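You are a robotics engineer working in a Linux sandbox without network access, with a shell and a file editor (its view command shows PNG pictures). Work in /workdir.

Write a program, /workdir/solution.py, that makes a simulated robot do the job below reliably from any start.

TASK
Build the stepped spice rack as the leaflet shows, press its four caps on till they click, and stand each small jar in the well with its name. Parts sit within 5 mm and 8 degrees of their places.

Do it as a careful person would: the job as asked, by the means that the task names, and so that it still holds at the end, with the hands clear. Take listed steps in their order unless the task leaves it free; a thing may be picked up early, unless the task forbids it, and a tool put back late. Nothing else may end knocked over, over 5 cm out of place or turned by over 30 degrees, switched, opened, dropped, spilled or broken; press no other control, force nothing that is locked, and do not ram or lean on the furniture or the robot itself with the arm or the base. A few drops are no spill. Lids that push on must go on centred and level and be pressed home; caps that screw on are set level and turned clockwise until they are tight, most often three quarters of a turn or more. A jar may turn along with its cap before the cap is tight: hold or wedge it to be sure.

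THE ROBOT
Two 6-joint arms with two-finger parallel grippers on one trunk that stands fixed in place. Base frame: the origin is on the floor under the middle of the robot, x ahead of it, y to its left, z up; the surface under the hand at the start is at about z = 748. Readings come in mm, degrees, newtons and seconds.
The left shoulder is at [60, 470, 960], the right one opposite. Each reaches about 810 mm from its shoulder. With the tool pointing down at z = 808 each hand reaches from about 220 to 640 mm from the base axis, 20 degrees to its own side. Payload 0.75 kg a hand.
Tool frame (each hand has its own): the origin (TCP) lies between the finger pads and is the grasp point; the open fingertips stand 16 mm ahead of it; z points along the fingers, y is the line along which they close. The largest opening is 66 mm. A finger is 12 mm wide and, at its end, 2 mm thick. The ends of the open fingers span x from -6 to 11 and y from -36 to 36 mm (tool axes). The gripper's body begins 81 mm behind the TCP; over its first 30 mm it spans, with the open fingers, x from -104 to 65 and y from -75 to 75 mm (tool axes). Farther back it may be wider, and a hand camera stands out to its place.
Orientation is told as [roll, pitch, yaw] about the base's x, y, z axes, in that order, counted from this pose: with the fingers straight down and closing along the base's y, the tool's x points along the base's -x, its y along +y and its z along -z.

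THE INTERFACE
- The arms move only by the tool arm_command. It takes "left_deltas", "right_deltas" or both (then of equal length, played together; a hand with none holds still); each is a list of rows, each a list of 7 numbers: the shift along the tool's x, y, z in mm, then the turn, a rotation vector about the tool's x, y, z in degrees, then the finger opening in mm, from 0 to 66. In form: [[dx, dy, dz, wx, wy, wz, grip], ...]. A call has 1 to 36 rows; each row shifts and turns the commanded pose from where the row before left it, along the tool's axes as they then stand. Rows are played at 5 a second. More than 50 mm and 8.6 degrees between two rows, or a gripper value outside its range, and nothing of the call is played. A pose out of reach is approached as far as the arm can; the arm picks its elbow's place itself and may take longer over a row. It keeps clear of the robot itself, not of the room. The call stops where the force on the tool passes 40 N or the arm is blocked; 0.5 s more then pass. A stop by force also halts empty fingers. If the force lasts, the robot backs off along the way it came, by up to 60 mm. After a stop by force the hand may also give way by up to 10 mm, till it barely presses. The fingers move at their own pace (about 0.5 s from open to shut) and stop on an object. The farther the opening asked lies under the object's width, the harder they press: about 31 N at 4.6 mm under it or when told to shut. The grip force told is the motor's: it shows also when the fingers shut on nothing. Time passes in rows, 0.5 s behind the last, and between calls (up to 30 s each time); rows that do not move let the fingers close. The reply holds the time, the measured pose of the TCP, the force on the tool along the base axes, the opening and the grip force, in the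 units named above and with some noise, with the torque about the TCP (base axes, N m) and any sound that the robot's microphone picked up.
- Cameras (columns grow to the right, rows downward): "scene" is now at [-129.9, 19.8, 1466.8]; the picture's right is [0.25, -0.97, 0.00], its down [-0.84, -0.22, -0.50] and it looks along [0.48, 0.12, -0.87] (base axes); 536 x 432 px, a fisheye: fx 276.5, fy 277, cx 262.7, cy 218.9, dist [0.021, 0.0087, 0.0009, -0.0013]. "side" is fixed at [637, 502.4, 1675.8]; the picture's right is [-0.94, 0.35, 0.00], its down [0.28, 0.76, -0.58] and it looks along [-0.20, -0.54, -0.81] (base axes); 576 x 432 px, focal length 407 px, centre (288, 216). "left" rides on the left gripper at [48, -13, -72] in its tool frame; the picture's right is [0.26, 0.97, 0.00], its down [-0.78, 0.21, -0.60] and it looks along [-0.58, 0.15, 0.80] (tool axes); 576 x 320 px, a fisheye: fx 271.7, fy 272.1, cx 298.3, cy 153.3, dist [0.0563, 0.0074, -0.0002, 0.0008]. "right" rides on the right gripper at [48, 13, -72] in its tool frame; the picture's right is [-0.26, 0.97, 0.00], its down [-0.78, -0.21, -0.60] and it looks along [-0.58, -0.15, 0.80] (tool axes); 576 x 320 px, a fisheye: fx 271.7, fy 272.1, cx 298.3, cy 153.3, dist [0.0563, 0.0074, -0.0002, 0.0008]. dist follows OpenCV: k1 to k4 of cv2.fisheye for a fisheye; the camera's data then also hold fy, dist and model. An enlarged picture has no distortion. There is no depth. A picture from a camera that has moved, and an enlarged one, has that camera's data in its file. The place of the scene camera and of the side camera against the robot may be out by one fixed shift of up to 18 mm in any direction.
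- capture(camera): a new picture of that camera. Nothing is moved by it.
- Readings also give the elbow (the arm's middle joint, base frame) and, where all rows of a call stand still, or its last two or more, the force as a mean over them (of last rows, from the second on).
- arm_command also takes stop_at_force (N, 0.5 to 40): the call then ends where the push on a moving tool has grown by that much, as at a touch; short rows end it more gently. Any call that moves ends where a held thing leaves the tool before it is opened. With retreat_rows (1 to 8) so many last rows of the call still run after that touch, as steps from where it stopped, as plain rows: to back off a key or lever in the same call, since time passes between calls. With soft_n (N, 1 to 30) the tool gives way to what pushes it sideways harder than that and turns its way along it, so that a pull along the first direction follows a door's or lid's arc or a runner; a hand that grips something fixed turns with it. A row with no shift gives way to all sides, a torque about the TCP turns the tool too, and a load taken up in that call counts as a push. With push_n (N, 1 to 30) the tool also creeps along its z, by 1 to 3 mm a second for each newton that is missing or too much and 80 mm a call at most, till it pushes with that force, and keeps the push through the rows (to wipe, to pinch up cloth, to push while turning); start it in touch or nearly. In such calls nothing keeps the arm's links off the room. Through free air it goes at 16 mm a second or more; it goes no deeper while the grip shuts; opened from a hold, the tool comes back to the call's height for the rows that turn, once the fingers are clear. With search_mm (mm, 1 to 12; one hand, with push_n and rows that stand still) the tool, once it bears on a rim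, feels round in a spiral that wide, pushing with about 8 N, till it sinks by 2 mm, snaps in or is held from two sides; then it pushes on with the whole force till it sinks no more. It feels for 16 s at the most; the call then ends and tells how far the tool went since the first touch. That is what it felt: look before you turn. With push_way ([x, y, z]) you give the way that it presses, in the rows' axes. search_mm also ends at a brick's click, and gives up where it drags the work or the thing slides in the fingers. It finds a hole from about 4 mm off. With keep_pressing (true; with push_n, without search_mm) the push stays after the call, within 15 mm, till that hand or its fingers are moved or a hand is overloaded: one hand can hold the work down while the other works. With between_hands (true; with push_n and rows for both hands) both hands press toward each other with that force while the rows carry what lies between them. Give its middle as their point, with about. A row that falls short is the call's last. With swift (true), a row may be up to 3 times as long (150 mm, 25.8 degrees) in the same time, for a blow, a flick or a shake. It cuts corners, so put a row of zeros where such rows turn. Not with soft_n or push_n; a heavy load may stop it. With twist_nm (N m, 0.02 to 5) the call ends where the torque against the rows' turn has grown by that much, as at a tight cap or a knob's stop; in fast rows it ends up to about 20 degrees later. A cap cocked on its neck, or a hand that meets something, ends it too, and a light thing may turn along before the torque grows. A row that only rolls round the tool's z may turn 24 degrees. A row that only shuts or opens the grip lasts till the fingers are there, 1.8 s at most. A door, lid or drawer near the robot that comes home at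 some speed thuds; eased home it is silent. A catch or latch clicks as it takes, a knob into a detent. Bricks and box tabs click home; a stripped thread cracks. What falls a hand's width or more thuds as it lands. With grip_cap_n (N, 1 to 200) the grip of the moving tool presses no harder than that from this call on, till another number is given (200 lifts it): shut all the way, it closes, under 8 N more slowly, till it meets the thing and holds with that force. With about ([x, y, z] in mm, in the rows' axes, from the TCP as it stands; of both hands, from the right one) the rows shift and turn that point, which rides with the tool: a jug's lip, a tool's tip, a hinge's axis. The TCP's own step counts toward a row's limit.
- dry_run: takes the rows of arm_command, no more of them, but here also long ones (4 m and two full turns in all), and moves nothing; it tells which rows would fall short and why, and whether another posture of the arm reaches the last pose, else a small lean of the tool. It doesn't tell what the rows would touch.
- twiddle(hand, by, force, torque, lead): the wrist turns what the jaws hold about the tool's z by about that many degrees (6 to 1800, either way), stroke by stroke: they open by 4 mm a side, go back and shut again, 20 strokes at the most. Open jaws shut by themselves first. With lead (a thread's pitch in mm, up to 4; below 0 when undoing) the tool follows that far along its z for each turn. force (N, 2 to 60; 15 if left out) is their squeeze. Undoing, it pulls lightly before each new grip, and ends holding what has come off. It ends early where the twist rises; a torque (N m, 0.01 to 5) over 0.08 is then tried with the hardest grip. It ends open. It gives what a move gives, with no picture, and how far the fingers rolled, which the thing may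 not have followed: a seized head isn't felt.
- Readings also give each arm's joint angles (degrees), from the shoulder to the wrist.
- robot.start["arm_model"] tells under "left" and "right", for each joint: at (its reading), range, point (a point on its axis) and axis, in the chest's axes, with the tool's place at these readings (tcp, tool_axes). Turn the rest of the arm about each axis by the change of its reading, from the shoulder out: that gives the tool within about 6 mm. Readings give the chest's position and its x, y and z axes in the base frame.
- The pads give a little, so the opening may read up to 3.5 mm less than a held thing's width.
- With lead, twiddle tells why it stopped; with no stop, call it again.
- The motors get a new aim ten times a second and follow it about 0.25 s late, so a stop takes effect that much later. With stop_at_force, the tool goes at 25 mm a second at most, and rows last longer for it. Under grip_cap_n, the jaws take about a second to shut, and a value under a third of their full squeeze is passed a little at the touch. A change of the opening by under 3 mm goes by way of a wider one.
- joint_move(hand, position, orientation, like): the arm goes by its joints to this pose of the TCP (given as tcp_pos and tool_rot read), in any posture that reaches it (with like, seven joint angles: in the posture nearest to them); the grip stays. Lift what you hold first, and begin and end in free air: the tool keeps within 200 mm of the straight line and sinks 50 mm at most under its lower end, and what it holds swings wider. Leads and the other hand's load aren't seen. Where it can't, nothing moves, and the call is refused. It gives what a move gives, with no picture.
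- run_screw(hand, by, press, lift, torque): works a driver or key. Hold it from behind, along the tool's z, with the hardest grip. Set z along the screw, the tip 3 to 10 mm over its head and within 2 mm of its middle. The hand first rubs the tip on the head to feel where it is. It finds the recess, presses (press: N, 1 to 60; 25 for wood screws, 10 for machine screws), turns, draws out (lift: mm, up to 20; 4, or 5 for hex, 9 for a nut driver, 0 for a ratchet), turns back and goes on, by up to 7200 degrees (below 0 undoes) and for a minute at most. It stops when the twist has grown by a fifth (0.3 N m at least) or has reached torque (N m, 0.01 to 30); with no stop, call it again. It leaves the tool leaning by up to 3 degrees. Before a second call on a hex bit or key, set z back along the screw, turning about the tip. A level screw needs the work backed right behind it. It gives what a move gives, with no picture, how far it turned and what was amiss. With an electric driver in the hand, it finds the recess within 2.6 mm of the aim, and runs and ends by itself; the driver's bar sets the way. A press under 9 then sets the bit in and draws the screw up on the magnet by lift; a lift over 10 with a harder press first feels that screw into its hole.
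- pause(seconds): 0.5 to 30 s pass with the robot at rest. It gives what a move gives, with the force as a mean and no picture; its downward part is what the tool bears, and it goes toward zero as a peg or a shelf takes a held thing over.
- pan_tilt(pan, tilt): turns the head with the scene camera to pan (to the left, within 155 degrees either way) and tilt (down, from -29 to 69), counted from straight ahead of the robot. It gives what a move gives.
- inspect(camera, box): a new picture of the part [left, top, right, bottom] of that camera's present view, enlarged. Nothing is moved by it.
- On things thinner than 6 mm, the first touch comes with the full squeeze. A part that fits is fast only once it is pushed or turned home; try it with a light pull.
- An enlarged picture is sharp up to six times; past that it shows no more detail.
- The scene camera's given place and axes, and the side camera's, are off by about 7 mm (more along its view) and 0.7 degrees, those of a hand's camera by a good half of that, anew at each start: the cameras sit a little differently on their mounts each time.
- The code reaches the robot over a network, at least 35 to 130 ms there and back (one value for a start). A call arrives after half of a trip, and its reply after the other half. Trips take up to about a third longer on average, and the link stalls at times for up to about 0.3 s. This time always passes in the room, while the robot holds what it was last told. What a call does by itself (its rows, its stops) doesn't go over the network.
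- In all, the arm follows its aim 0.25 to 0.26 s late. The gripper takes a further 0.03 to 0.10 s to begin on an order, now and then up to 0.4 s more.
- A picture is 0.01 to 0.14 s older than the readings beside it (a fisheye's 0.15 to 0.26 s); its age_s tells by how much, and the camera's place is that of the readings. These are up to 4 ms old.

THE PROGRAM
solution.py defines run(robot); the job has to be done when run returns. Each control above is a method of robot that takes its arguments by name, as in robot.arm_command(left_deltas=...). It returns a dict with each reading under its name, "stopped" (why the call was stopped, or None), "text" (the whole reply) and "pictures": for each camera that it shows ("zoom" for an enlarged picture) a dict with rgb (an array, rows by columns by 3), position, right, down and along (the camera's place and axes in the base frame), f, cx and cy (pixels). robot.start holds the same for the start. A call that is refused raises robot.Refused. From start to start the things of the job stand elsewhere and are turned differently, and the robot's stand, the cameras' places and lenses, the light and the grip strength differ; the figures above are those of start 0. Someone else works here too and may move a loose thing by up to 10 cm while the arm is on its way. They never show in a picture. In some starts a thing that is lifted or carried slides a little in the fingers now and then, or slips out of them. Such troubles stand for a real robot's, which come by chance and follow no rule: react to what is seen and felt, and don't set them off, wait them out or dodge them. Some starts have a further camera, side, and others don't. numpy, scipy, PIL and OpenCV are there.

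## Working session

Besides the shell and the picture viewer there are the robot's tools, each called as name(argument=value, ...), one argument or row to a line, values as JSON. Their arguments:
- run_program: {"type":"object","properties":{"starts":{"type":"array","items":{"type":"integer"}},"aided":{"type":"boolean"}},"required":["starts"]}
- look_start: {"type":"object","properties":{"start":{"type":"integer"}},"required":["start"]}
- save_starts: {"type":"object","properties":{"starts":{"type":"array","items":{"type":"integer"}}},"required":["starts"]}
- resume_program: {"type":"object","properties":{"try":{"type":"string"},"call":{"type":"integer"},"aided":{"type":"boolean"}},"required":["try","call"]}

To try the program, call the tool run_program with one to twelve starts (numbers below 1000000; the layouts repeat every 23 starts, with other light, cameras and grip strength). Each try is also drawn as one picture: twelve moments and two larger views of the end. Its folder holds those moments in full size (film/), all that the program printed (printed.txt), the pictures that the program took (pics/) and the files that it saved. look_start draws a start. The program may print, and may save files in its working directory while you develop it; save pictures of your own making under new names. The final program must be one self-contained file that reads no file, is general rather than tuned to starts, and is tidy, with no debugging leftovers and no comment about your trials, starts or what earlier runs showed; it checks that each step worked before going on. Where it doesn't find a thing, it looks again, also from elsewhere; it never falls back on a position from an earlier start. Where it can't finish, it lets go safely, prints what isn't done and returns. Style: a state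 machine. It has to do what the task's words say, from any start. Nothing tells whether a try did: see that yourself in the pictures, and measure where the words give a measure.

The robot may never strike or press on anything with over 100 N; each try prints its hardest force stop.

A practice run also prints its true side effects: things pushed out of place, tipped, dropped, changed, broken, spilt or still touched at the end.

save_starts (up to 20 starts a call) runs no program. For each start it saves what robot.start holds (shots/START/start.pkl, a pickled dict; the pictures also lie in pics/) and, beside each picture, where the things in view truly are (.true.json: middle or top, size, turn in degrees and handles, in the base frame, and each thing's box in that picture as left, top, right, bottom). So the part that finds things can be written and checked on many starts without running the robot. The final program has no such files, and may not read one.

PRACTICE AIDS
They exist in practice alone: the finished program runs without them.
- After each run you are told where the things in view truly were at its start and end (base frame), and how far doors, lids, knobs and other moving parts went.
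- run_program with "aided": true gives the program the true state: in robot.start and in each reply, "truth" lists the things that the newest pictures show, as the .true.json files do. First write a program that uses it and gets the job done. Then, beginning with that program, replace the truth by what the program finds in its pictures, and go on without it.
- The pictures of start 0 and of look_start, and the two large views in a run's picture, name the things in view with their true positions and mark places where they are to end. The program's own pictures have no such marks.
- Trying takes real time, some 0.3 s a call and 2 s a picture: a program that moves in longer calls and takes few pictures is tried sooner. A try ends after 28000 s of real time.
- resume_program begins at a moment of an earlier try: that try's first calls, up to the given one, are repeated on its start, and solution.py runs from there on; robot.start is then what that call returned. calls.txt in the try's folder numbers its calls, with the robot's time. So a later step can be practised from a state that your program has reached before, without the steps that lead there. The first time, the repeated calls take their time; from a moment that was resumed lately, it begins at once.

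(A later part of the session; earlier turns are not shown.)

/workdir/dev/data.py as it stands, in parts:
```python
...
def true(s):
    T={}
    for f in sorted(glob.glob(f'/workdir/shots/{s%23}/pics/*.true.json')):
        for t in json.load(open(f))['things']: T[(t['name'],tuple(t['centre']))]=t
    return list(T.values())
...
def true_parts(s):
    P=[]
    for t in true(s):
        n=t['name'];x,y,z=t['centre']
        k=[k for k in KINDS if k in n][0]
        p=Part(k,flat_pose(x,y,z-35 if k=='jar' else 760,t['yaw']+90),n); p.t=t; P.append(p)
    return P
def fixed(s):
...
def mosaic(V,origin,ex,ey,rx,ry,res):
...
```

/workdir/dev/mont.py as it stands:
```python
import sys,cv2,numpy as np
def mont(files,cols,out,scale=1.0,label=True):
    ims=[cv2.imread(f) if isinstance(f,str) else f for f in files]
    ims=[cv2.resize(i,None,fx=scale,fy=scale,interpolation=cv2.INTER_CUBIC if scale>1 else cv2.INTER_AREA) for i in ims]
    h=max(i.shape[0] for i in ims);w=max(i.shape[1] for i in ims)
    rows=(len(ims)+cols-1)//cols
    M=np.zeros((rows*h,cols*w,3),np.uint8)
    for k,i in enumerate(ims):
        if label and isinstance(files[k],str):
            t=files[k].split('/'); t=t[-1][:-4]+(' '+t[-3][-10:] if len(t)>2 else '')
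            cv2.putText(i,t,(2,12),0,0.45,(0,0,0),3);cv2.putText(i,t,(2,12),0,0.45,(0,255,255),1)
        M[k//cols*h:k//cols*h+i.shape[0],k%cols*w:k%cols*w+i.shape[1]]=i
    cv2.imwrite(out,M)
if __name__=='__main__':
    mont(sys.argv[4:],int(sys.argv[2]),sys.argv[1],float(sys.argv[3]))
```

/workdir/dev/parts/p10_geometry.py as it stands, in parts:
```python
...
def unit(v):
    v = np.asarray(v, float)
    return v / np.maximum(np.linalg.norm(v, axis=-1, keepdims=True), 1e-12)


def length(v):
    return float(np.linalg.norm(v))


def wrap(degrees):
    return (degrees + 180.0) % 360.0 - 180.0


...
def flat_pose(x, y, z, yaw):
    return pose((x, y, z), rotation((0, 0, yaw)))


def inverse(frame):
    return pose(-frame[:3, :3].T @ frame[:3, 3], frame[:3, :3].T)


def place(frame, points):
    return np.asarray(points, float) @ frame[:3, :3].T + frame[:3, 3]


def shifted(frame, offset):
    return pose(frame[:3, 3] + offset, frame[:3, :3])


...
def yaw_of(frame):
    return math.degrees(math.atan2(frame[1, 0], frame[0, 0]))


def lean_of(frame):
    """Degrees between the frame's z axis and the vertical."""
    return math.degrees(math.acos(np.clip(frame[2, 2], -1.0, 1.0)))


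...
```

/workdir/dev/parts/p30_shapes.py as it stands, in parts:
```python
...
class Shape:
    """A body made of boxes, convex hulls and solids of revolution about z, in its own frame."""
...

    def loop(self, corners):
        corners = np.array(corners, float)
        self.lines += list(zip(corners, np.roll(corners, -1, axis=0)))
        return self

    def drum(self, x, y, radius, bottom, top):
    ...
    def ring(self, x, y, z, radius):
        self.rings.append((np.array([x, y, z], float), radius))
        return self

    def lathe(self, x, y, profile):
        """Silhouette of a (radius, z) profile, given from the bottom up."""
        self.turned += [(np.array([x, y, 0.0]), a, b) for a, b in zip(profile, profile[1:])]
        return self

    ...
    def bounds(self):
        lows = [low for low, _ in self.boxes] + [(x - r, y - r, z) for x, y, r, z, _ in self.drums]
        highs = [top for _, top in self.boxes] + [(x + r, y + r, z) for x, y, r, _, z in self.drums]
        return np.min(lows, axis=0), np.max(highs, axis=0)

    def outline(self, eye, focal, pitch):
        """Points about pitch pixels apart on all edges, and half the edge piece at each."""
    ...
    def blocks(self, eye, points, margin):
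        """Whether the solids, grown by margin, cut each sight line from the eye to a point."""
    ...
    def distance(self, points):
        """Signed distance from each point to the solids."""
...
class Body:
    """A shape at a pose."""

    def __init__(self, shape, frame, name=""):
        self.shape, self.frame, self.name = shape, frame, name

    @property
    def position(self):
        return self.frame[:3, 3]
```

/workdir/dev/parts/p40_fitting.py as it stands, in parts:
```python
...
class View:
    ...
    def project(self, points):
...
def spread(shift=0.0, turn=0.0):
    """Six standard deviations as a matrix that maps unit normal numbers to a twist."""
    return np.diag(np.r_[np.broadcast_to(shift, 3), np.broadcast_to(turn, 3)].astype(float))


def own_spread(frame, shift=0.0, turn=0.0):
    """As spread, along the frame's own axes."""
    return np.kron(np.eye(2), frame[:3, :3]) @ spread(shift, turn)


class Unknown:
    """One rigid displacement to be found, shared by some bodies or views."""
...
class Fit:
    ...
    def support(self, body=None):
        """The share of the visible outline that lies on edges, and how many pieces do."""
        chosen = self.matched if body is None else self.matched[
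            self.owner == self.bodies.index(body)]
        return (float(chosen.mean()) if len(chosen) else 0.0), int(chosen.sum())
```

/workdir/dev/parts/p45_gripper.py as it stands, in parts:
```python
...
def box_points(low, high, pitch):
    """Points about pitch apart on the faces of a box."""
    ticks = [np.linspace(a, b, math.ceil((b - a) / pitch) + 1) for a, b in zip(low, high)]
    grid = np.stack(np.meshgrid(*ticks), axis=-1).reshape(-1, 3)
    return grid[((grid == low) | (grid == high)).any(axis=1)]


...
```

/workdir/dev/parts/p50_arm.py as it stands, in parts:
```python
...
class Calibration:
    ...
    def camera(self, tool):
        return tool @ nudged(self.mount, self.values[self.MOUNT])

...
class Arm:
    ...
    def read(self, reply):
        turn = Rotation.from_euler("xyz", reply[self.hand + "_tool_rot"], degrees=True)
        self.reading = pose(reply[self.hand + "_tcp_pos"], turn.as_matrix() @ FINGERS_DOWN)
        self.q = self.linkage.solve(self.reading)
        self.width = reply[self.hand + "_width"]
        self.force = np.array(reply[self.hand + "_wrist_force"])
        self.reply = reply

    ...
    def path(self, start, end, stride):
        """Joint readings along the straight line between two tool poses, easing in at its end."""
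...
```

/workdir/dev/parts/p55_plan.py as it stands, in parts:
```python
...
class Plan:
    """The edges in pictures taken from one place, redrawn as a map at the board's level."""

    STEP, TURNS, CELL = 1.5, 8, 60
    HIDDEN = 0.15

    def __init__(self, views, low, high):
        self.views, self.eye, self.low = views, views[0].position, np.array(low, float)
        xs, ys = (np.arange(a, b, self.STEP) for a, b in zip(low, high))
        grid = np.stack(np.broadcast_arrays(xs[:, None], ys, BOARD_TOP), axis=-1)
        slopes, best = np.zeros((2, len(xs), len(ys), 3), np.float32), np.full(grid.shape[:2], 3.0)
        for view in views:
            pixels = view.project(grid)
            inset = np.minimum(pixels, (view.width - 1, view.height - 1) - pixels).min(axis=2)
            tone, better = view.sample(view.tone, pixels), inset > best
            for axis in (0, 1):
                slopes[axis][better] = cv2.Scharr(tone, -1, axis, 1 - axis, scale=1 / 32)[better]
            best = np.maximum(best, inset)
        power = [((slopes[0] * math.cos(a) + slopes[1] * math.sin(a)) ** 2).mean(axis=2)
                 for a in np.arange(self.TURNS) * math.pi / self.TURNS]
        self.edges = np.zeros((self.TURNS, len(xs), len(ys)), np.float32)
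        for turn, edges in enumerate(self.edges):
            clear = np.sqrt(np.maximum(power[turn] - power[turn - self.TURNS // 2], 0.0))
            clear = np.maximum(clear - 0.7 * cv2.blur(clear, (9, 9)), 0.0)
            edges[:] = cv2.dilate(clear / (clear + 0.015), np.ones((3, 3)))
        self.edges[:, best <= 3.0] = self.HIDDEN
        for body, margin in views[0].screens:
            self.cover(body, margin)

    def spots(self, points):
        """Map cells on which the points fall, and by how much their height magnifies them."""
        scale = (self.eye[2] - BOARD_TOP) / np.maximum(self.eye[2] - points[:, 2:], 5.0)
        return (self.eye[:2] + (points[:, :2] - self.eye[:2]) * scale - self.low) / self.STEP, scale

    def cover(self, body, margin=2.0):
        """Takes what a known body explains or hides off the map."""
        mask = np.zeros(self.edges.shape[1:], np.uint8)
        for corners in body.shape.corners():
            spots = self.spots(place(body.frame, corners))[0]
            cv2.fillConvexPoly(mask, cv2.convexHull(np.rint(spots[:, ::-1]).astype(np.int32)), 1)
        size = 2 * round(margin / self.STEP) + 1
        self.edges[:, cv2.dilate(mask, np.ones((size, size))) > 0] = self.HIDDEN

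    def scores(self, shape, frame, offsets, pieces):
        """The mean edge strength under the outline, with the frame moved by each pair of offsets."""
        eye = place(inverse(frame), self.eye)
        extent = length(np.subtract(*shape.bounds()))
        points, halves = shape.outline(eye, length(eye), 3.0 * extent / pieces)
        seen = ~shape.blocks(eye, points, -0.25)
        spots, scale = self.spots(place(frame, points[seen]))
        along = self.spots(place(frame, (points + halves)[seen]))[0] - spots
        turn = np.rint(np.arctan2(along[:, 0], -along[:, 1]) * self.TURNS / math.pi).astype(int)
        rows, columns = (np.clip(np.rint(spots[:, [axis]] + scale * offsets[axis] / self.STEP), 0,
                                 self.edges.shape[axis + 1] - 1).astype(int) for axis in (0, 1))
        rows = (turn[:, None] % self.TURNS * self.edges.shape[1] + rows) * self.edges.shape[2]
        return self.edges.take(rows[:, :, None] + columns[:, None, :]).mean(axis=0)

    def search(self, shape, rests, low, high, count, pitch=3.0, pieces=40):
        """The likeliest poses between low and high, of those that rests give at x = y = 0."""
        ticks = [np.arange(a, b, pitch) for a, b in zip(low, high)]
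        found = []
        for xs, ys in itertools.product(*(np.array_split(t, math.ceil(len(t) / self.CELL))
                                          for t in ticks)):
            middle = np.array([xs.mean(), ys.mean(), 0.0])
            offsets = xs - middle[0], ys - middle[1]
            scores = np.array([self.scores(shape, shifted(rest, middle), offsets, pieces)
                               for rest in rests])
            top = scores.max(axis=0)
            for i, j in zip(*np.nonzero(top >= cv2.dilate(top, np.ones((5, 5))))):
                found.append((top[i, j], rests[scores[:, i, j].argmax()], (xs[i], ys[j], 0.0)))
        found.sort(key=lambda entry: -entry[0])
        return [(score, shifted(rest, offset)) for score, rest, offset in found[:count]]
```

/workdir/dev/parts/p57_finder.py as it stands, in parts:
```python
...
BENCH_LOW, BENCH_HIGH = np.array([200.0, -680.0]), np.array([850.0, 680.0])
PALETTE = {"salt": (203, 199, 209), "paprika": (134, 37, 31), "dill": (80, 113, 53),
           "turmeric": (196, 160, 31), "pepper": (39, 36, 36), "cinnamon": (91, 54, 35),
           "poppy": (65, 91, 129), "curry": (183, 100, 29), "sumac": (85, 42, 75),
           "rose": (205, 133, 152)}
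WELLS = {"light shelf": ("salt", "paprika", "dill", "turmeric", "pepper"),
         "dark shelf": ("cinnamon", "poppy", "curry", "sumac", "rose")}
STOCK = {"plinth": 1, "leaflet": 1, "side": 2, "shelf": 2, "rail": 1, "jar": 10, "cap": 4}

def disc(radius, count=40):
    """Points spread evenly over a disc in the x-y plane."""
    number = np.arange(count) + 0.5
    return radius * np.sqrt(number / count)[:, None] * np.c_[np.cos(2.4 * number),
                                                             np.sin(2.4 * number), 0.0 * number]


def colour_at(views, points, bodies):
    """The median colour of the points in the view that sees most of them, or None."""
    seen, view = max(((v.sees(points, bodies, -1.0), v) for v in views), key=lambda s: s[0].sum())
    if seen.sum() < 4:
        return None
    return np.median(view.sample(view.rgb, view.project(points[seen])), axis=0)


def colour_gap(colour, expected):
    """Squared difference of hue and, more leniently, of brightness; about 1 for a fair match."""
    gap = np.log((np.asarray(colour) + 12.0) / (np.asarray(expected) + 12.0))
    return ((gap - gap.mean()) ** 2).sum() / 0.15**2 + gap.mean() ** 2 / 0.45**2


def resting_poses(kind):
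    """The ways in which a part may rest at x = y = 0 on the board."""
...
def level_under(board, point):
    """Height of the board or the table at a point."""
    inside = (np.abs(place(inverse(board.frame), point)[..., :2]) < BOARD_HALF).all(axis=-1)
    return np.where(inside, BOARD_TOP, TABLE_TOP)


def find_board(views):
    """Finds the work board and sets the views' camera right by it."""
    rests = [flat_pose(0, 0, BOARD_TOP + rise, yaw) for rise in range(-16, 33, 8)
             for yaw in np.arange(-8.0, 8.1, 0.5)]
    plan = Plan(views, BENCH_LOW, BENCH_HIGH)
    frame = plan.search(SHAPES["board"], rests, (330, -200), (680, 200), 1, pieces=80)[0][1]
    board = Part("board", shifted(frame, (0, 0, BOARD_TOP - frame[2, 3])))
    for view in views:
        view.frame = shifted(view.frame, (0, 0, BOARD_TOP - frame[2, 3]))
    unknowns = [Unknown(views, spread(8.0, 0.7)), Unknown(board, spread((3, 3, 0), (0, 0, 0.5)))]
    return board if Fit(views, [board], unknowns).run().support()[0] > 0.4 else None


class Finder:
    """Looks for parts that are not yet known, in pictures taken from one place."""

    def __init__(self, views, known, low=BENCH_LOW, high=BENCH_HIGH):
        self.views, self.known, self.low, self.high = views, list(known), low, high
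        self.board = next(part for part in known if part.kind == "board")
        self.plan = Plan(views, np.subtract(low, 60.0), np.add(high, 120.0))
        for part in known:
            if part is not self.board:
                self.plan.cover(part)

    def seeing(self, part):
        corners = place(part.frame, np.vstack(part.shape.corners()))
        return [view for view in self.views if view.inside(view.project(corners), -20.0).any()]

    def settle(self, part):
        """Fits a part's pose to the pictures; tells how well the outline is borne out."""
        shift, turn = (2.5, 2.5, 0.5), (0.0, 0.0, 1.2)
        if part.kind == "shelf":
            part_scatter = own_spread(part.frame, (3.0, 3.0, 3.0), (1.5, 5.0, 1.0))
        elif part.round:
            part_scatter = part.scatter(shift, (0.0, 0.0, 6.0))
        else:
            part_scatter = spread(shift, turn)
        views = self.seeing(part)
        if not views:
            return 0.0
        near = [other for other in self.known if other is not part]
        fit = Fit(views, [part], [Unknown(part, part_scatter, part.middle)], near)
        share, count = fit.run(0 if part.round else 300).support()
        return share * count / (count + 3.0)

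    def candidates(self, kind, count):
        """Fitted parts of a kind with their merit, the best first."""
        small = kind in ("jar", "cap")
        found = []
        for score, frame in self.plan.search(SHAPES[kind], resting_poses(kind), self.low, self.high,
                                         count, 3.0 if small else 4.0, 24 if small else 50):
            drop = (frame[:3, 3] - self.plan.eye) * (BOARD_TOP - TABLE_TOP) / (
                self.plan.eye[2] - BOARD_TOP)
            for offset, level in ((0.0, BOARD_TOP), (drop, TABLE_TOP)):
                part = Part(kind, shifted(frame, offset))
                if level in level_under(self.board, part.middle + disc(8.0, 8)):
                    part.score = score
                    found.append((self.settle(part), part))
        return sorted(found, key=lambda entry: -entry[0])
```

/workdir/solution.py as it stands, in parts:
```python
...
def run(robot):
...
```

View /workdir/v/f11.jpg

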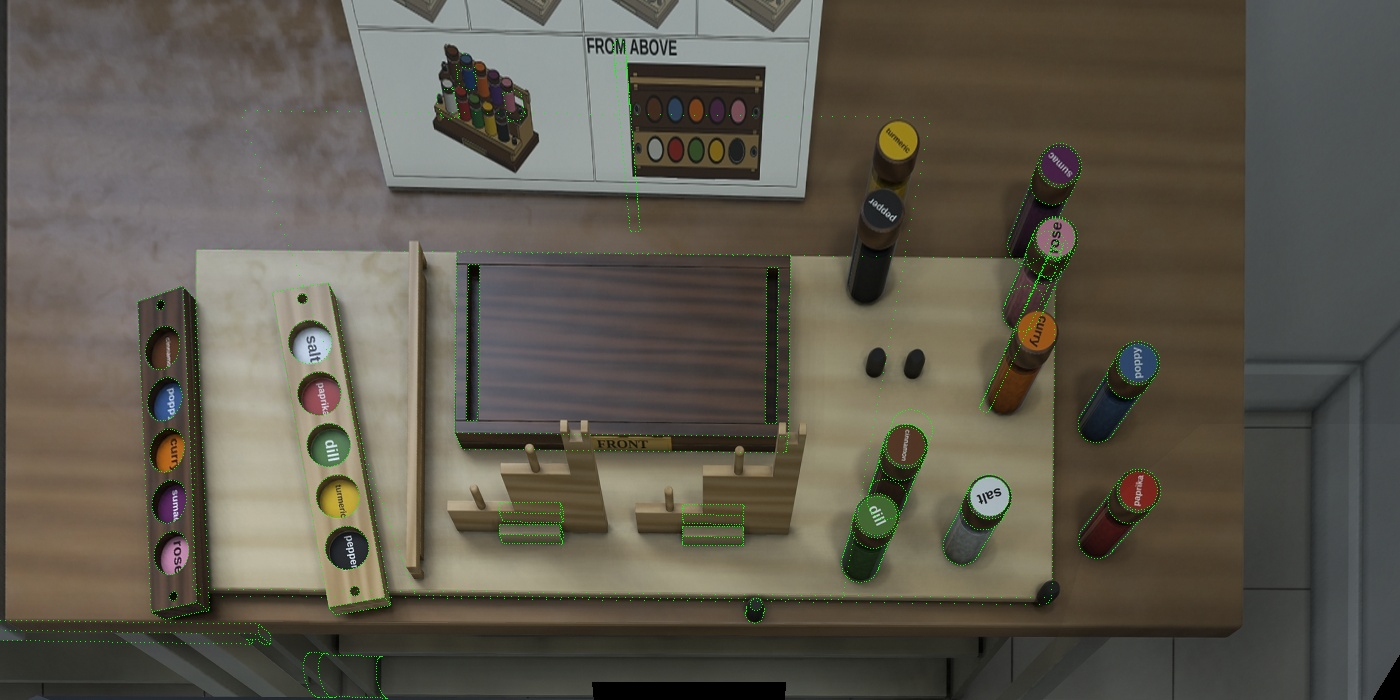

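```bash
cd /workdir/dev; python3 - <<'E'
p='parts/p35_kit.py'; s=open(p).read()
s=s.replace('''    shape = Shape().loop([(0, -half, 3), (0, half, 3), (depth, half, height),
                          (depth, -half, height)])
''','''    shape = Shape().line((0, -half, 3), (0, half, 3))
    for y in (half, -half):
        shape.line((0, y, 3), (depth / 3, y, height / 3 + 2))
''')
open(p,'w').write(s)
p='parts/p30_shapes.py'; s=open(p).read()
s=s.replace('''    def loop(self, corners):
        corners = np.array(corners, float)
        self.lines += list(zip(corners, np.roll(corners, -1, axis=0)))
        return self
''','''    def line(self, *corners):
        corners = np.array(corners, float)
        self.lines += list(zip(corners, corners[1:]))
        return self

    def loop(self, corners):
        return self.line(*corners, corners[0])
''')
open(p,'w').write(s)
p='parts/p57_finder.py'; s=open(p).read()
s=s[:s.index('class Finder')]+'''class Finder:
    """Looks for parts that are not yet known, in pictures taken from one place."""

    ENOUGH = {"plinth": 0.65, "leaflet": 0.45, "side": 0.62, "shelf": 0.7, "rail": 0.65,
              "jar": 0.55, "cap": 0.5}

    def __init__(self, views, known, low=BENCH_LOW, high=BENCH_HIGH):
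        self.views, self.known = views, list(known)
        self.board = next(part for part in known if part.kind == "board")
        self.low = np.maximum(low, self.board.position[:2] + TABLE_LOW)
        self.high = np.minimum(high, self.board.position[:2] + TABLE_HIGH)
        self.plan = Plan(views, self.low - 160.0, self.high + 160.0)
        for part in known:
            if part is not self.board:
                self.plan.cover(part)

    def seeing(self, part):
        corners = place(part.frame, np.vstack(part.shape.corners()))
        return [view for view in self.views if view.inside(view.project(corners), -20.0).any()]

    def settle(self, part):
        """Fits a part's pose to the pictures; tells how well its outline is borne out."""
        views = self.seeing(part)
        if not views:
            return 0.0
        if part.kind == "shelf":
            scatter = own_spread(part.frame, 3.0, (1.5, 5.0, 1.0))
        else:
            scatter = part.scatter((2.5, 2.5, 0.5), (0.0, 0.0, 6.0 if part.round else 1.2))
        fit = Fit(views, [part], [Unknown(part, scatter, part.middle)], self.known)
        share, count = fit.run(0 if part.round else 300).support()
        return share * count / (count + 2.0)

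    def colour(self, part, points, hidden_by_itself=True):
        bodies = self.known + [part] * hidden_by_itself
        return colour_at(self.views, place(part.frame, points), bodies)

    def facing(self, part, radius, heights):
        """Points on the wall of a round part that face the camera."""
        eye = place(inverse(part.frame), self.plan.eye)
        angles = math.atan2(eye[1], eye[0]) + np.linspace(-0.6, 0.6, 5)
        return np.array([(radius * math.cos(a), radius * math.sin(a), z)
                         for a in angles for z in heights])

    def misfits(self, part):
        """For each name that the part might have, how badly its colours fit; 1 is fair."""
        if part.kind == "cap":
            colour = self.colour(part, self.facing(part, CAP_RADIUS, (4, 7, 10, 13)))
            return {} if colour is None else {"cap": colour_gap(np.maximum(colour, 28), (28,) * 3)}
        if part.kind == "jar":
            label = self.colour(part, disc(15.0) + (0, 0, JAR_HEIGHT))
            spice = self.colour(part, self.facing(part, 19.0, range(8, 45, 8)))
            gain, glare = (0.4, 5.0) if part.upright else (0.45, 20.0)
            if part.upright and label is not None:
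                return {name: colour_gap(label, tint) for name, tint in PALETTE.items()}
            if spice is not None:
                return {name: colour_gap(spice, gain * np.array(tint) + glare)
                        for name, tint in PALETTE.items()}
            return {}
        if part.kind == "shelf":
            return self.read_wells(part)
        return {part.kind: 0.0}

    def read_wells(self, shelf):
        """Tells the shelves apart by their labels, and turns the first name to the left."""
        colours = [self.colour(shelf, disc(12.0) + (0, well * WELL_PITCH, SHELF_THICKNESS))
                   for well in range(2, -3, -1)]
        seen = [well for well, colour in enumerate(colours) if colour is not None]
        if len(seen) < 3:
            return {}
        found = np.array([colours[well] for well in seen])
        found = (found - found.mean(axis=1, keepdims=True) * 0.6)
        options = []
        for (name, wells), way in itertools.product(WELLS.items(), (1, -1)):
            printed = np.array([PALETTE[spice] for spice in wells[::way]], float)[seen]
            printed = (printed - printed.mean(axis=1, keepdims=True) * 0.6)
            likeness = unit((found - found.mean(axis=0)).ravel()) @ unit(
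                (printed - printed.mean(axis=0)).ravel())
            options.append((likeness, name, way))
        likeness, name, way = max(options)
        shelf.note = np.round(sorted(o[0] for o in options)[2:], 2)
        if way < 0:
            shelf.frame = shelf.frame @ flat_pose(0, 0, 0, 180)
        return {name: (1.0 - likeness) / 0.15}

    def candidates(self, kind, count):
        """Parts of a kind wherever the edges suggest one, on the board or on the table."""
        low = self.low + (kind == "leaflet") * np.array([2 * BOARD_HALF[0], 0.0])
        pitch, pieces = (3.0, 24) if kind in ("jar", "cap") else (4.0, 50)
        frames = self.plan.search(SHAPES[kind], resting_poses(kind), low, self.high, count, pitch,
                                  pieces)
        for frame in frames:
            ray = (frame[:3, 3] - self.plan.eye) / (self.plan.eye[2] - BOARD_TOP)
            for level in (BOARD_TOP, TABLE_TOP):
                part = Part(kind, shifted(frame, ray * (BOARD_TOP - level)))
                if level in level_under(self.board, part.middle + disc(8.0, 8)):
                    yield part

    def merit(self, part, names):
        share = self.settle(part)
        if share < 0.35:
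            return 0.0
        part.misfits = self.misfits(part)
        misfit = min([value for name, value in part.misfits.items() if name in names], default=50)
        part.why = share, misfit
        return share - 0.05 * max(misfit - 1.5, 0.0)

    def find(self, kind, names):
        """Finds up to one part for each name, the nearest to the camera among equals first."""
        found = []
        rated = [(self.merit(part, names), part) for part in self.candidates(kind, 8 + 4 * len(names))]
        while rated and len(found) < len(names):
            merit, part = max(rated, key=lambda entry: entry[0])
            part.merit = merit
            if merit < self.ENOUGH[kind]:
                self.next = part
                break
            found.append(part)
            self.known.append(part)
            self.plan.cover(part)
            rated = [(m if length(other.middle - part.middle) > 130.0 else self.merit(other, names),
                      other) for m, other in rated if not other.overlaps(part)]
        self.rest = sorted(rated, key=lambda e: -e[0])[:2]
        costs = np.array([[part.misfits.get(name, 50.0) for name in names] for part in found])
        if found:
            for row, column in zip(*linear_sum_assignment(np.sqrt(costs))):
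                found[row].name = names[column]
        return found
'''
s=s.replace("PALETTE =","TABLE_LOW, TABLE_HIGH = np.array([-200.0, -610.0]), np.array([380.0, 610.0])\nPALETTE =",1)
s=s.replace('''STOCK = {"plinth": 1, "leaflet": 1, "side": 2, "shelf": 2, "rail": 1, "jar": 10, "cap": 4}''','''STOCK = {"plinth": ["plinth"], "leaflet": ["leaflet"], "side": ["side"] * 2, "shelf": list(WELLS),
         "rail": ["rail"], "jar": list(PALETTE), "cap": ["cap"] * 4}''')
open(p,'w').write(s)
p='parts/p55_plan.py'; s=open(p).read()
s=s.replace("return [(score, shifted(rest, offset)) for score, rest, offset in found[:count]]","return [shifted(rest, offset) for _, rest, offset in found[:count]]")
open(p,'w').write(s)
p='parts/p57_finder.py'; s=open(p).read()
s=s.replace("pieces=80)[0][1]","pieces=80)[0]")
open(p,'w').write(s)
p='parts/p35_kit.py'; s=open(p).read()
s=s.replace('''    def scatter(self''','''    @property
    def upright(self):
        return lean_of(self.frame) < 30.0

    def overlaps(self, other):
        low, high = self.shape.bounds()
        points = place(inverse(other.frame) @ self.frame, box_points(low + 3.0, high - 3.0, 8.0))
        inside = self.shape.distance(box_points(low + 3.0, high - 3.0, 8.0)) < 0.0
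        return bool((other.shape.distance(points[inside]) < -1.0).any()
                    or length(self.middle - other.middle) < 12.0)

    def scatter(self''')
open(p,'w').write(s)
E
cat > t20.py <<'E'
from data import *
import sys,time
def near(p,TP):
    c=[q for q in TP if q.kind==p.kind]
    if not c: return ''
    q=min(c,key=lambda q:length(p.middle-q.t['centre']))
    d=p.middle-q.t['centre']
    if length(d)>25: return 'X'
    bad=p.name!=p.kind and p.name.split()[0] not in q.name
    return '%.0f'%length(d)+('NAME' if bad else '')+('TILT' if p.kind=='jar' and abs(lean_of(p.frame)-q.t['tilt'])>20 else '')+(' y%.0f t%.0f/%d '%(wrap(yaw_of(p.frame)-yaw_of(q.frame)),lean_of(p.frame),q.t['tilt'])+str(getattr(p,'note','')) if p.kind=='shelf' else '')
for s in map(int,sys.argv[1:]):
    wide,V=fixed(s); good=V[0].frame@inverse(V[0].told); TP=true_parts(s)
    for v in V: v.frame=v.told
    t0=time.time(); board=find_board(V); C=V[0].frame@inverse(V[0].told)
    D=good@inverse(C); out=[]
    for q in TP: q.t['centre']=place(inverse(D),q.t['centre'])
    F=Finder(V,[board])
    for kind,names in STOCK.items():
        keep=F.find(kind,names)
        out.append(kind+('' if len(keep)==len(names) else ' MISSING%d'%(len(names)-len(keep)))+' '+' '.join('%.0f:%s'%(100*p.merit,near(p,TP)) for p in keep)+' |'+' '.join('%.0f:%s'%(100*m,near(p,TP)) for m,p in F.rest[:1]))
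    print(s,'%.0fs'%(time.time()-t0),'; '.join(out),flush=True)
    im=mosaic(V,(0,0,760),(0,-1,0),(1,0,0),(-700,700),(200,900),1.0)
    for p in F.known:
        pts,h=p.shape.outline(place(inverse(p.frame),F.plan.eye),1000,3); pts=pts[~p.shape.blocks(place(inverse(p.frame),F.plan.eye),pts,-.25)]
        sp=F.plan.spots(place(p.frame,pts))[0]*1.5+F.plan.low
        for x,y in sp: cv2.circle(im,(int(round(700-y)),int(round(900-x))),0,(0,255,0),-1)
        x,y=F.plan.spots(p.middle[None])[0][0]*1.5+F.plan.low
        cv2.putText(im,p.name,(int(715-y),int(900-x)),0,.45,(0,255,255),1)
    cv2.imwrite('/workdir/v/f%d.jpg'%s,im)
E
cat > par.sh <<'E'
#!/bin/bash
# par.sh script args... : splits args over two processes
export OMP_NUM_THREADS=1 OPENBLAS_NUM_THREADS=1
s=$1; shift; a=(); b=(); i=0
for x in "$@"; do if (( i%2 )); then b+=($x); else a+=($x); fi; i=$((i+1)); done
python3 $s "${a[@]}" >/tmp/a.txt 2>&1 &
python3 $s "${b[@]}" >/tmp/b.txt 2>&1
wait; cat /tmp/a.txt /tmp/b.txt
E
chmod +x par.sh; ./par.sh t20.py 0 3 11 12 6 21
```

```text
0 40s plinth 85:1 |; leaflet 94: |90:; side 87:1 67:4 |60:X; shelf 98:1 y1 t1/0 [0.42 0.97] 81:1 y1 t0/0 [0.1  0.98] |20:X; rail 91:12 |75:25; jar MISSING1 87:1 87:1 79:1 79:1 78:2 81:1 83:3 73:1 68:2 |45:24TILT; cap 81: 63: 62: 59: |49:
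11 39s plinth 92:0 |; leaflet 94: |; side 91:0 87:2 |55:X; shelf 99:11 y-0 t13/13 [0.4  0.98] 98:1 y0 t0/0 [-0.02  0.98] |0:X; rail 88:1 |43:X; jar 92:1 89:0 88:0 84:0 85:1 83:1 83:0 80:1 79:1 78:1 |0:X; cap 75: 63: 59: 77: |41:
6 41s plinth 72:14 |0:X; leaflet 91: |83:; side 72:16 62:14 |47:X; shelf 99:10 y-1 t0/0 [0.48 0.94] 95:5 y-1 t0/0 [0.07 0.98] |44:X; rail 96:17 |88:15; jar 91:20 88:19 88:18 86:17 83:19 78:17 77:18 75:17 74:18 59:X |58:X; cap 88: 80: 80: 78: |70:
3 42s plinth 92:1 |52:X; leaflet 97: |; side MISSING1 81:1 |59:6; shelf 95:1 y0 t0/0 [0.14 0.96] 94:8 y1 t7/6 [0.34 0.9 ] |-171:X; rail 95:1 |54:X; jar 88:1 86:4 86:0 85:1 83:2 82:2 80:2 79:0 76:3 65:2 |0:X; cap 77: 71: 70: 50: |40:
12 41s plinth 96:1 |; leaflet 95: |; side 91:1 90:1 |62:X; shelf 98:2 y-0 t0/0 [0.43 0.96] 98:1 y-0 t1/0 [0.11 0.96] |44:X; rail 97:2 |90:24; jar 91:1 88:1 84:1 85:2 84:2 84:1 78:1 74:0 67:1 79:23TILT |0:X; cap 89: 88: 83: 67: |45:
21 41s plinth 93:0 |; leaflet 94: |; side 88:1 86:1 |50:X; shelf 94:23 y0 t5/5 [0.42 0.98] 94:1 y-0 t0/0 [0.16 0.97] |41:X; rail 97:1 |40:X; jar 89:1 88:1 85:1 81:1 77:2 75:20 75:1 75:1 73:0 71:2 |; cap MISSING2 88: 78: |49:
```

```bash
cd /workdir/v; python3 ../dev/mont.py a.jpg 1 1 f0.jpg f6.jpg
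```

```text
(no output)
```

View /workdir/v/a.jpg

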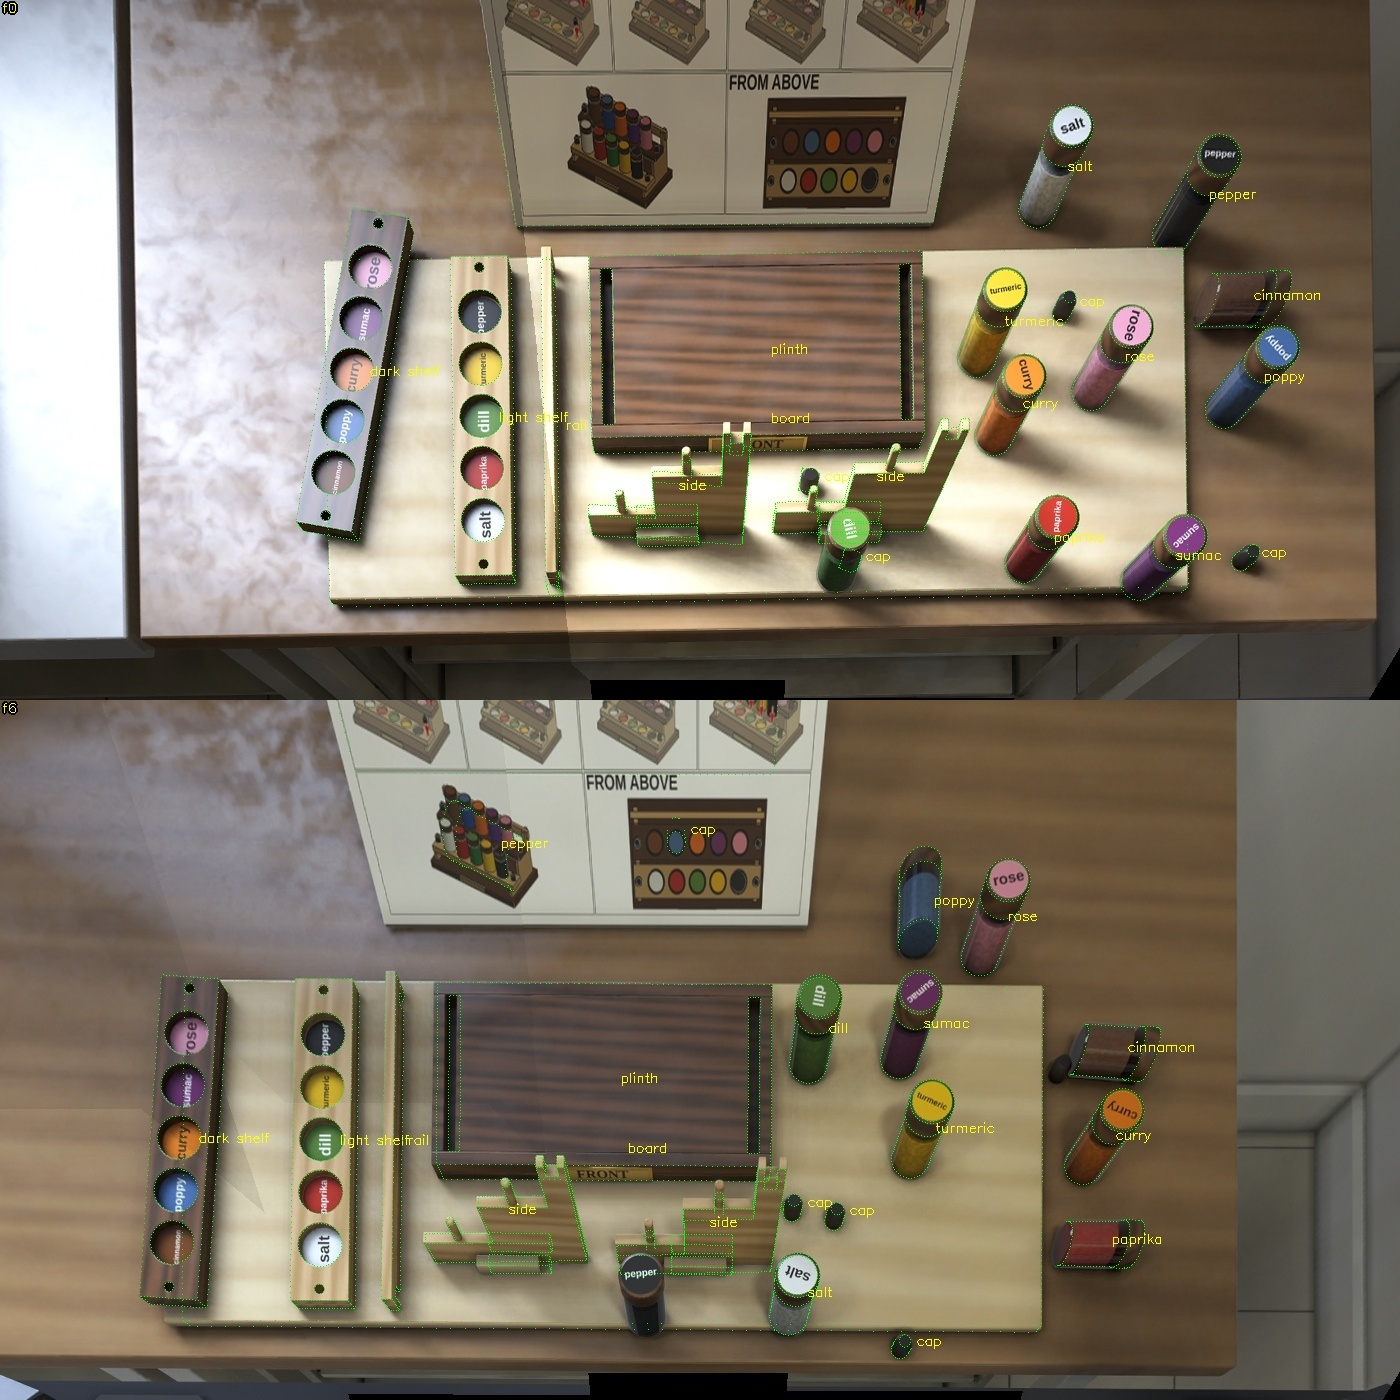

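```bash
cd /workdir/dev; cat > t21.py <<'E'
from data import *
ims=[]
for s in range(23):
    wide,V=fixed(s)
    for t in true(s):
        if 'jar' in t['name'] and t['tilt']==90:
            a=math.radians(t['yaw']); ex=np.array([math.cos(a),math.sin(a),0])
            im=mosaic(V,np.array(t['centre']),(0,-1,0),(1,0,0),(-60,60),(-60,60),.5)
            cv2.putText(im,'%d %s %d'%(s,t['name'].split()[1],t['yaw']),(2,12),0,.45,(0,255,255),1); cv2.drawMarker(im,(120,120),(0,255,0),0,7)
            ims.append(np.clip(im*1.5,0,255).astype(np.uint8))
mont(ims,7,'/workdir/v/a.jpg')
E
python3 t21.py
```

```text
(no output)
```

View /workdir/v/a.jpg

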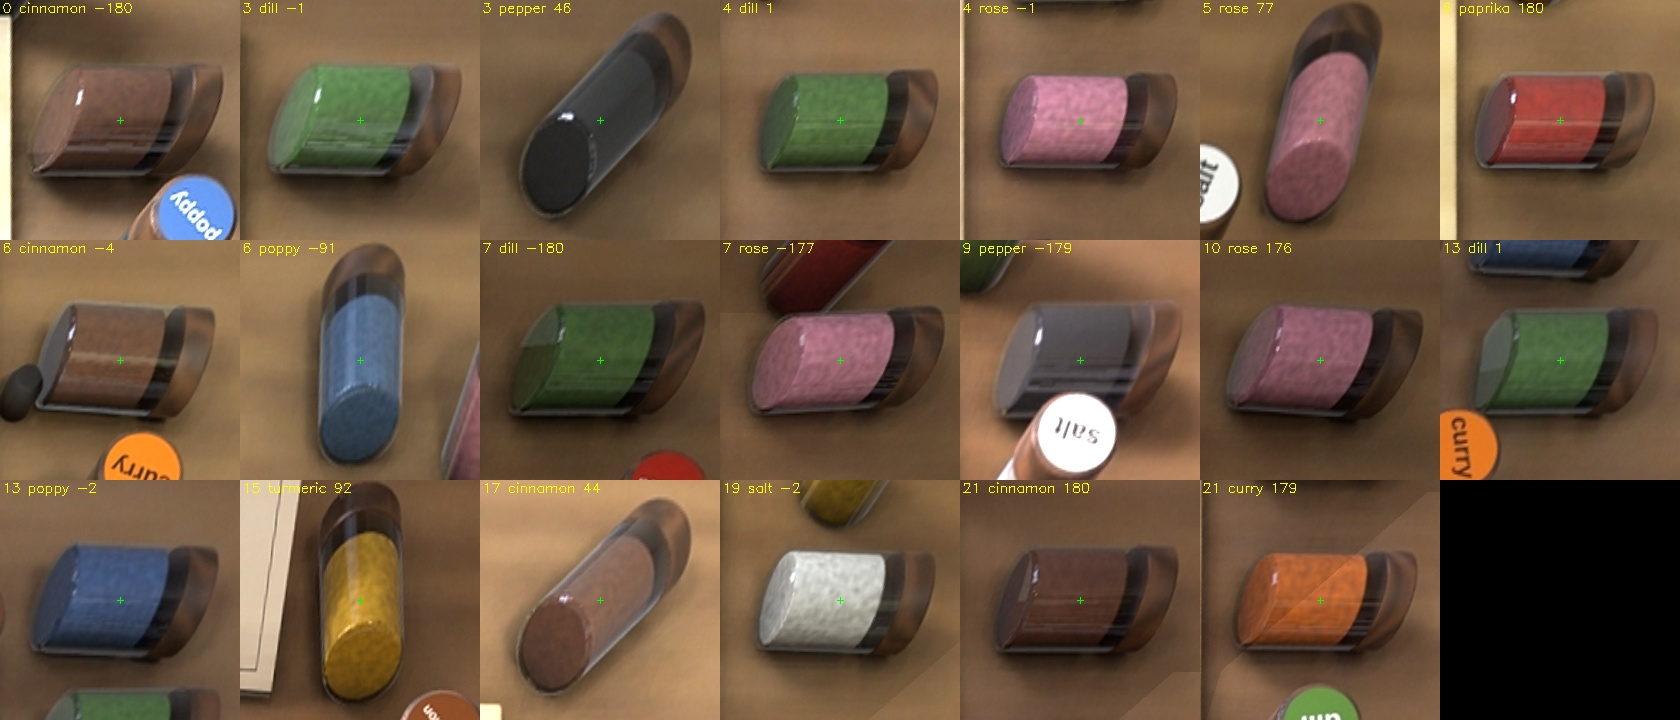

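```bash
cd /workdir/dev; python3 - <<'E'
p='parts/p35_kit.py'; s=open(p).read()
s=s.replace('''    for z, radius in ((JAR_HEIGHT, JAR_RADIUS), (JAR_HEIGHT, 17.6), (lid, JAR_RADIUS), (1, glass)):
        shape.ring(0, 0, z, radius)
    shape.lathe(0, 0, [(glass, 2), (glass, lid - 6.0)])''','''    for z, radius in ((JAR_HEIGHT, JAR_RADIUS), (JAR_HEIGHT, 17.6), (lid, JAR_RADIUS),
                      (filling, glass), (1, glass)):
        shape.ring(0, 0, z, radius)
    shape.lathe(0, 0, [(glass, 2), (glass, filling)])''').replace("glass, lid = 18.6, 55.5","glass, filling, lid = 18.6, 46.5, 55.5")
open(p,'w').write(s)
p='parts/p55_plan.py'; s=open(p).read()
s=s.replace('''        self.edges[:, best <= 3.0] = self.HIDDEN
''','''        self.veil = np.where(best > 3.0, -np.inf, np.inf).astype(np.float32)
''')
old=s[s.index("    def cover("):s.index("    def scores(")]
new='''    def cover(self, body, margin=1.5):
        """Notes below which height a known body hides things."""
        for corners in body.shape.corners():
            points = place(body.frame, corners)
            hull = ConvexHull(points).equations
            (top, left), (bottom, right) = (np.clip(end(self.spots(points)[0], axis=0) + pad, 0,
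                                                    self.veil.shape).astype(int)
                                            for end, pad in ((np.min, -3), (np.max, 4)))
            cells = np.mgrid[top:bottom, left:right].transpose(1, 2, 0) * self.STEP + self.low
            rays = np.concatenate([cells, np.full_like(cells[..., :1], BOARD_TOP)], -1) - self.eye
            rate = rays @ hull[:, :3].T + 1e-9
            share = (margin - hull[:, :3] @ self.eye - hull[:, 3]) / rate
            enter = np.where(rate < 0.0, share, -np.inf).max(axis=2)
            hit = enter < np.where(rate > 0.0, share, np.inf).min(axis=2)
            veil = self.veil[top:bottom, left:right]
            veil[hit] = np.maximum(veil, self.eye[2] + enter * rays[..., 2])[hit]

'''
s=s.replace(old,new)
s=s.replace('''        spots, scale = self.spots(place(frame, points[seen]))
        along = self.spots(place(frame, (points + halves)[seen]))[0] - spots
''','''        points, ends = place(frame, points[seen]), place(frame, (points + halves)[seen])
        spots, scale = self.spots(points)
        along = self.spots(ends)[0] - spots
''')
s=s.replace('''        rows = (turn[:, None] % self.TURNS * self.edges.shape[1] + rows) * self.edges.shape[2]
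        return self.edges.take(rows[:, :, None] + columns[:, None, :]).mean(axis=0)
''','''        cells = rows[:, :, None] * self.veil.shape[1] + columns[:, None, :]
        found = self.edges.take(cells + (turn % self.TURNS * self.veil.size)[:, None, None])
        found[self.veil.take(cells) > points[:, 2, None, None] - 4.0] = self.HIDDEN
        return found.mean(axis=0)
''').replace("HIDDEN = 0.15","HIDDEN = 0.3")
open(p,'w').write(s)
p='parts/p57_finder.py'; s=open(p).read()
old=s[s.index("def find_board"):s.index("class Finder")]
new='''def find_board(views):
    """Finds the board and the plinth, and sets the views' camera right by their known sizes."""
    plan, found = Plan(views, BENCH_LOW, BENCH_HIGH), []
    for kind, yaws in (("plinth", np.arange(-15, 16, 1.5)), ("board", np.arange(-8, 8.1, 0.5))):
        rises = [found[0].position[2]] if found else BOARD_TOP + np.arange(-18.0, 31.0, 6.0)
        rests = [flat_pose(0, 0, z, yaw) for z in rises for yaw in yaws]
        found.append(Part(kind, plan.search(SHAPES[kind], rests, (330, -220), (720, 220), 1,
                                            pieces=80)[0]))
    for thing in found + views:
        thing.frame = shifted(thing.frame, (0, 0, BOARD_TOP - rises[0]))
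    unknowns = [Unknown(views, spread(6.0, 0.6))]
    unknowns += [Unknown(part, spread((5, 5, 0), (0, 0, 0.7))) for part in found]
    fit = Fit(views, found, unknowns).run(4000)
    return found[1] if min(fit.support(part)[0] for part in found) > 0.4 else None


'''
s=s.replace(old,new)
s=s.replace('''        if part.kind == "shelf":
            scatter = own_spread(part.frame, 3.0, (1.5, 5.0, 1.0))
        else:''','''        if part.kind == "shelf":
            along_ray = np.r_[10.0 * unit(part.middle - self.plan.eye), 0.0, 0.0, 0.0]
            scatter = np.c_[own_spread(part.frame, 3.0, (1.5, 5.0, 1.0)), along_ray]
        elif part.kind == "rail":
            scatter = own_spread(part.frame, (2.5, 10.0, 0.5), (0.0, 0.0, 1.2))
        else:''')
old=s[s.index('''        if part.kind == "jar":
            label'''):s.index('''        if part.kind == "shelf":
            return self.read''')]
new='''        if part.kind == "jar":
            gain, glare = (0.36, 6.0) if part.upright else (0.45, 20.0)
            seen = [(self.colour(part, self.facing(part, 19.0, range(8, 45, 8))), gain, glare)]
            if part.upright:
                seen.append((self.colour(part, disc(15.0) + (0, 0, JAR_HEIGHT)), 1.0, 0.0))
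            seen = [entry for entry in seen if entry[0] is not None]
            return {name: np.mean([colour_gap(colour, gain * np.array(tint) + glare)
                                   for colour, gain, glare in seen])
                    for name, tint in PALETTE.items() if seen}
'''
s=s.replace(old,new)
s=s.replace('''"leaflet": ["leaflet"], "side": ["side"] * 2, "shelf": list(WELLS),
         "rail": ["rail"], "jar": list(PALETTE), "cap": ["cap"] * 4}''','''"leaflet": ["leaflet"], "shelf": list(WELLS), "rail": ["rail"],
         "jar": list(PALETTE), "side": ["side"] * 2, "cap": ["cap"] * 4}''')
s=s.replace("return share * count / (count + 2.0)","return share * count / (count + 3.0)")
open(p,'w').write(s)
E
./par.sh t20.py 0 3 11 12 6 21 1 2 4 5
```

```text
0 90s plinth 85:1 |; leaflet 96: |88:; shelf 98:1 y1 t0/0 [0.42 0.97] 83:1 y1 t0/0 [0.1  0.98] |45:X; rail 94:3 |75:19; jar 85:1 85:1 83:0 83:1 80:1 79:1 78:1 74:1 70:2 61:X |41:X; side 87:0 86:0 |62:X; cap 77: 60: 56: 57: |55:
11 65s plinth 91:0 |; leaflet 91: |; shelf 98:1 y0 t0/0 [-0.02  0.98] 96:6 y-0 t13/13 [0.41 0.98] |22:X; rail 86:1 |66:X; jar 91:1 86:1 85:1 87:1 82:0 81:1 81:1 80:2 75:1 73:1 |51:X; side 91:1 87:1 |48:X; cap 71: 61: 60: 58: |60:
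6 56s plinth 90:0 |; leaflet 93: |85:; shelf 99:2 y-0 t1/0 [0.47 0.93] 94:1 y-0 t1/0 [0.08 0.98] |38:X; rail 98:1 |91:X; jar 90:2 90:1 89:2 87:2 87:1 86:1 79:2 74:3 74:3 70:2 |52:X; side 89:1 88:1 |52:X; cap 64: 59: 56: 51: |51:
1 55s plinth 83:0 |; leaflet 96: |91:; shelf 97:2 y0 t1/0 [0.28 0.93] 97:1 y-0 t1/0 [0.4  0.94] |34:X; rail 97:0 |63:X; jar 90:1 85:0 84:1 82:3 81:2 80:3 79:2 77:0 64:1 64:3 |56:X; side 94:0 86:1 |50:X; cap 80: 73: 58: 54: |48:
4 64s plinth 94:0 |; leaflet 92: |88:; shelf 93:1 y-0 t0/0 [0.09 0.99] 86:2 y-1 t12/12 [0.47 0.98] |67:X; rail 96:1 |55:X; jar 93:0 88:1 86:1 90:1 84:0 82:0 80:2 84:2 78:X 71:1 |56:X; side 89:1 88:1 |64:X; cap 66: 66: 62: 59: |30:
3 97s plinth 91:1 |51:X; leaflet 96: |; shelf 94:3 y1 t0/0 [0.13 0.96] 94:5 y1 t7/6 [0.32 0.9 ] |39:X; rail 94:1 |63:X; jar 89:1 88:1 86:0 84:2 84:2 82:3 80:1 78:2 76:4 66:1 |64:X; side 93:0 80:1 |38:X; cap 85: 74: 62: 57: |56:
12 64s plinth 96:0 |44:X; leaflet 94: |; shelf 98:2 y0 t0/0 [0.43 0.96] 97:1 y0 t1/0 [0.11 0.96] |22:X; rail 96:2 |48:X; jar 89:1 86:1 84:1 84:2 84:2 83:1 78:1 76:1 71:0 65:1 |47:X; side 90:1 90:1 |70:X; cap 87: 85: 84: 81: |72:
21 67s plinth 92:0 |49:X; leaflet 94: |; shelf 94:1 y-0 t0/0 [0.16 0.97] 93:X |28:X; rail 96:1 |67:X; jar 88:1 87:1 86:1 85:1 79:1 79:2 79:0 76:1 75:0 74:20 |46:X; side 88:1 85:1 |52:X; cap 85: 66: 58: 53: |57:
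2 58s plinth 86:0 |53:X; leaflet 94: |; shelf 91:2 y-1 t0/0 [0.15 0.94] 89:7 y-1 t13/13 [0.45 0.94] |63:X; rail 91:0 |68:X; jar 91:0 91:15 84:1 81:0 80:2 79:1 76:1 72:1 72:2 58:X |56:X; side 90:0 83:1 |56:X; cap 84: 72: 66: 61: |61:
5 73s plinth 88:0 |; leaflet 92: |; shelf 98:1 y-0 t0/0 [0.1  0.98] 97:6 y-1 t1/0 [0.46 0.97] |45:X; rail 97:1 |56:X; jar 88:1 85:1 84:2 80:1 79:1 79:1 71:1 69:1 68:2 64:0 |45:X; side 91:X 86:0 |84:1; cap MISSING1 79: 59: 56: |42:
```

```bash
cd /workdir/v; python3 - <<'E'
import cv2,sys
sys.path.insert(0,'../dev')
from mont import mont
mont([cv2.imread('f%d.jpg'%s)[100:660,100:1400] for s in (21,5,4)],1,'a.jpg')
mont([cv2.imread('f%d.jpg'%s)[100:660,100:1400] for s in (2,0,6)],1,'b.jpg')
E
```

```text
(no output)
```

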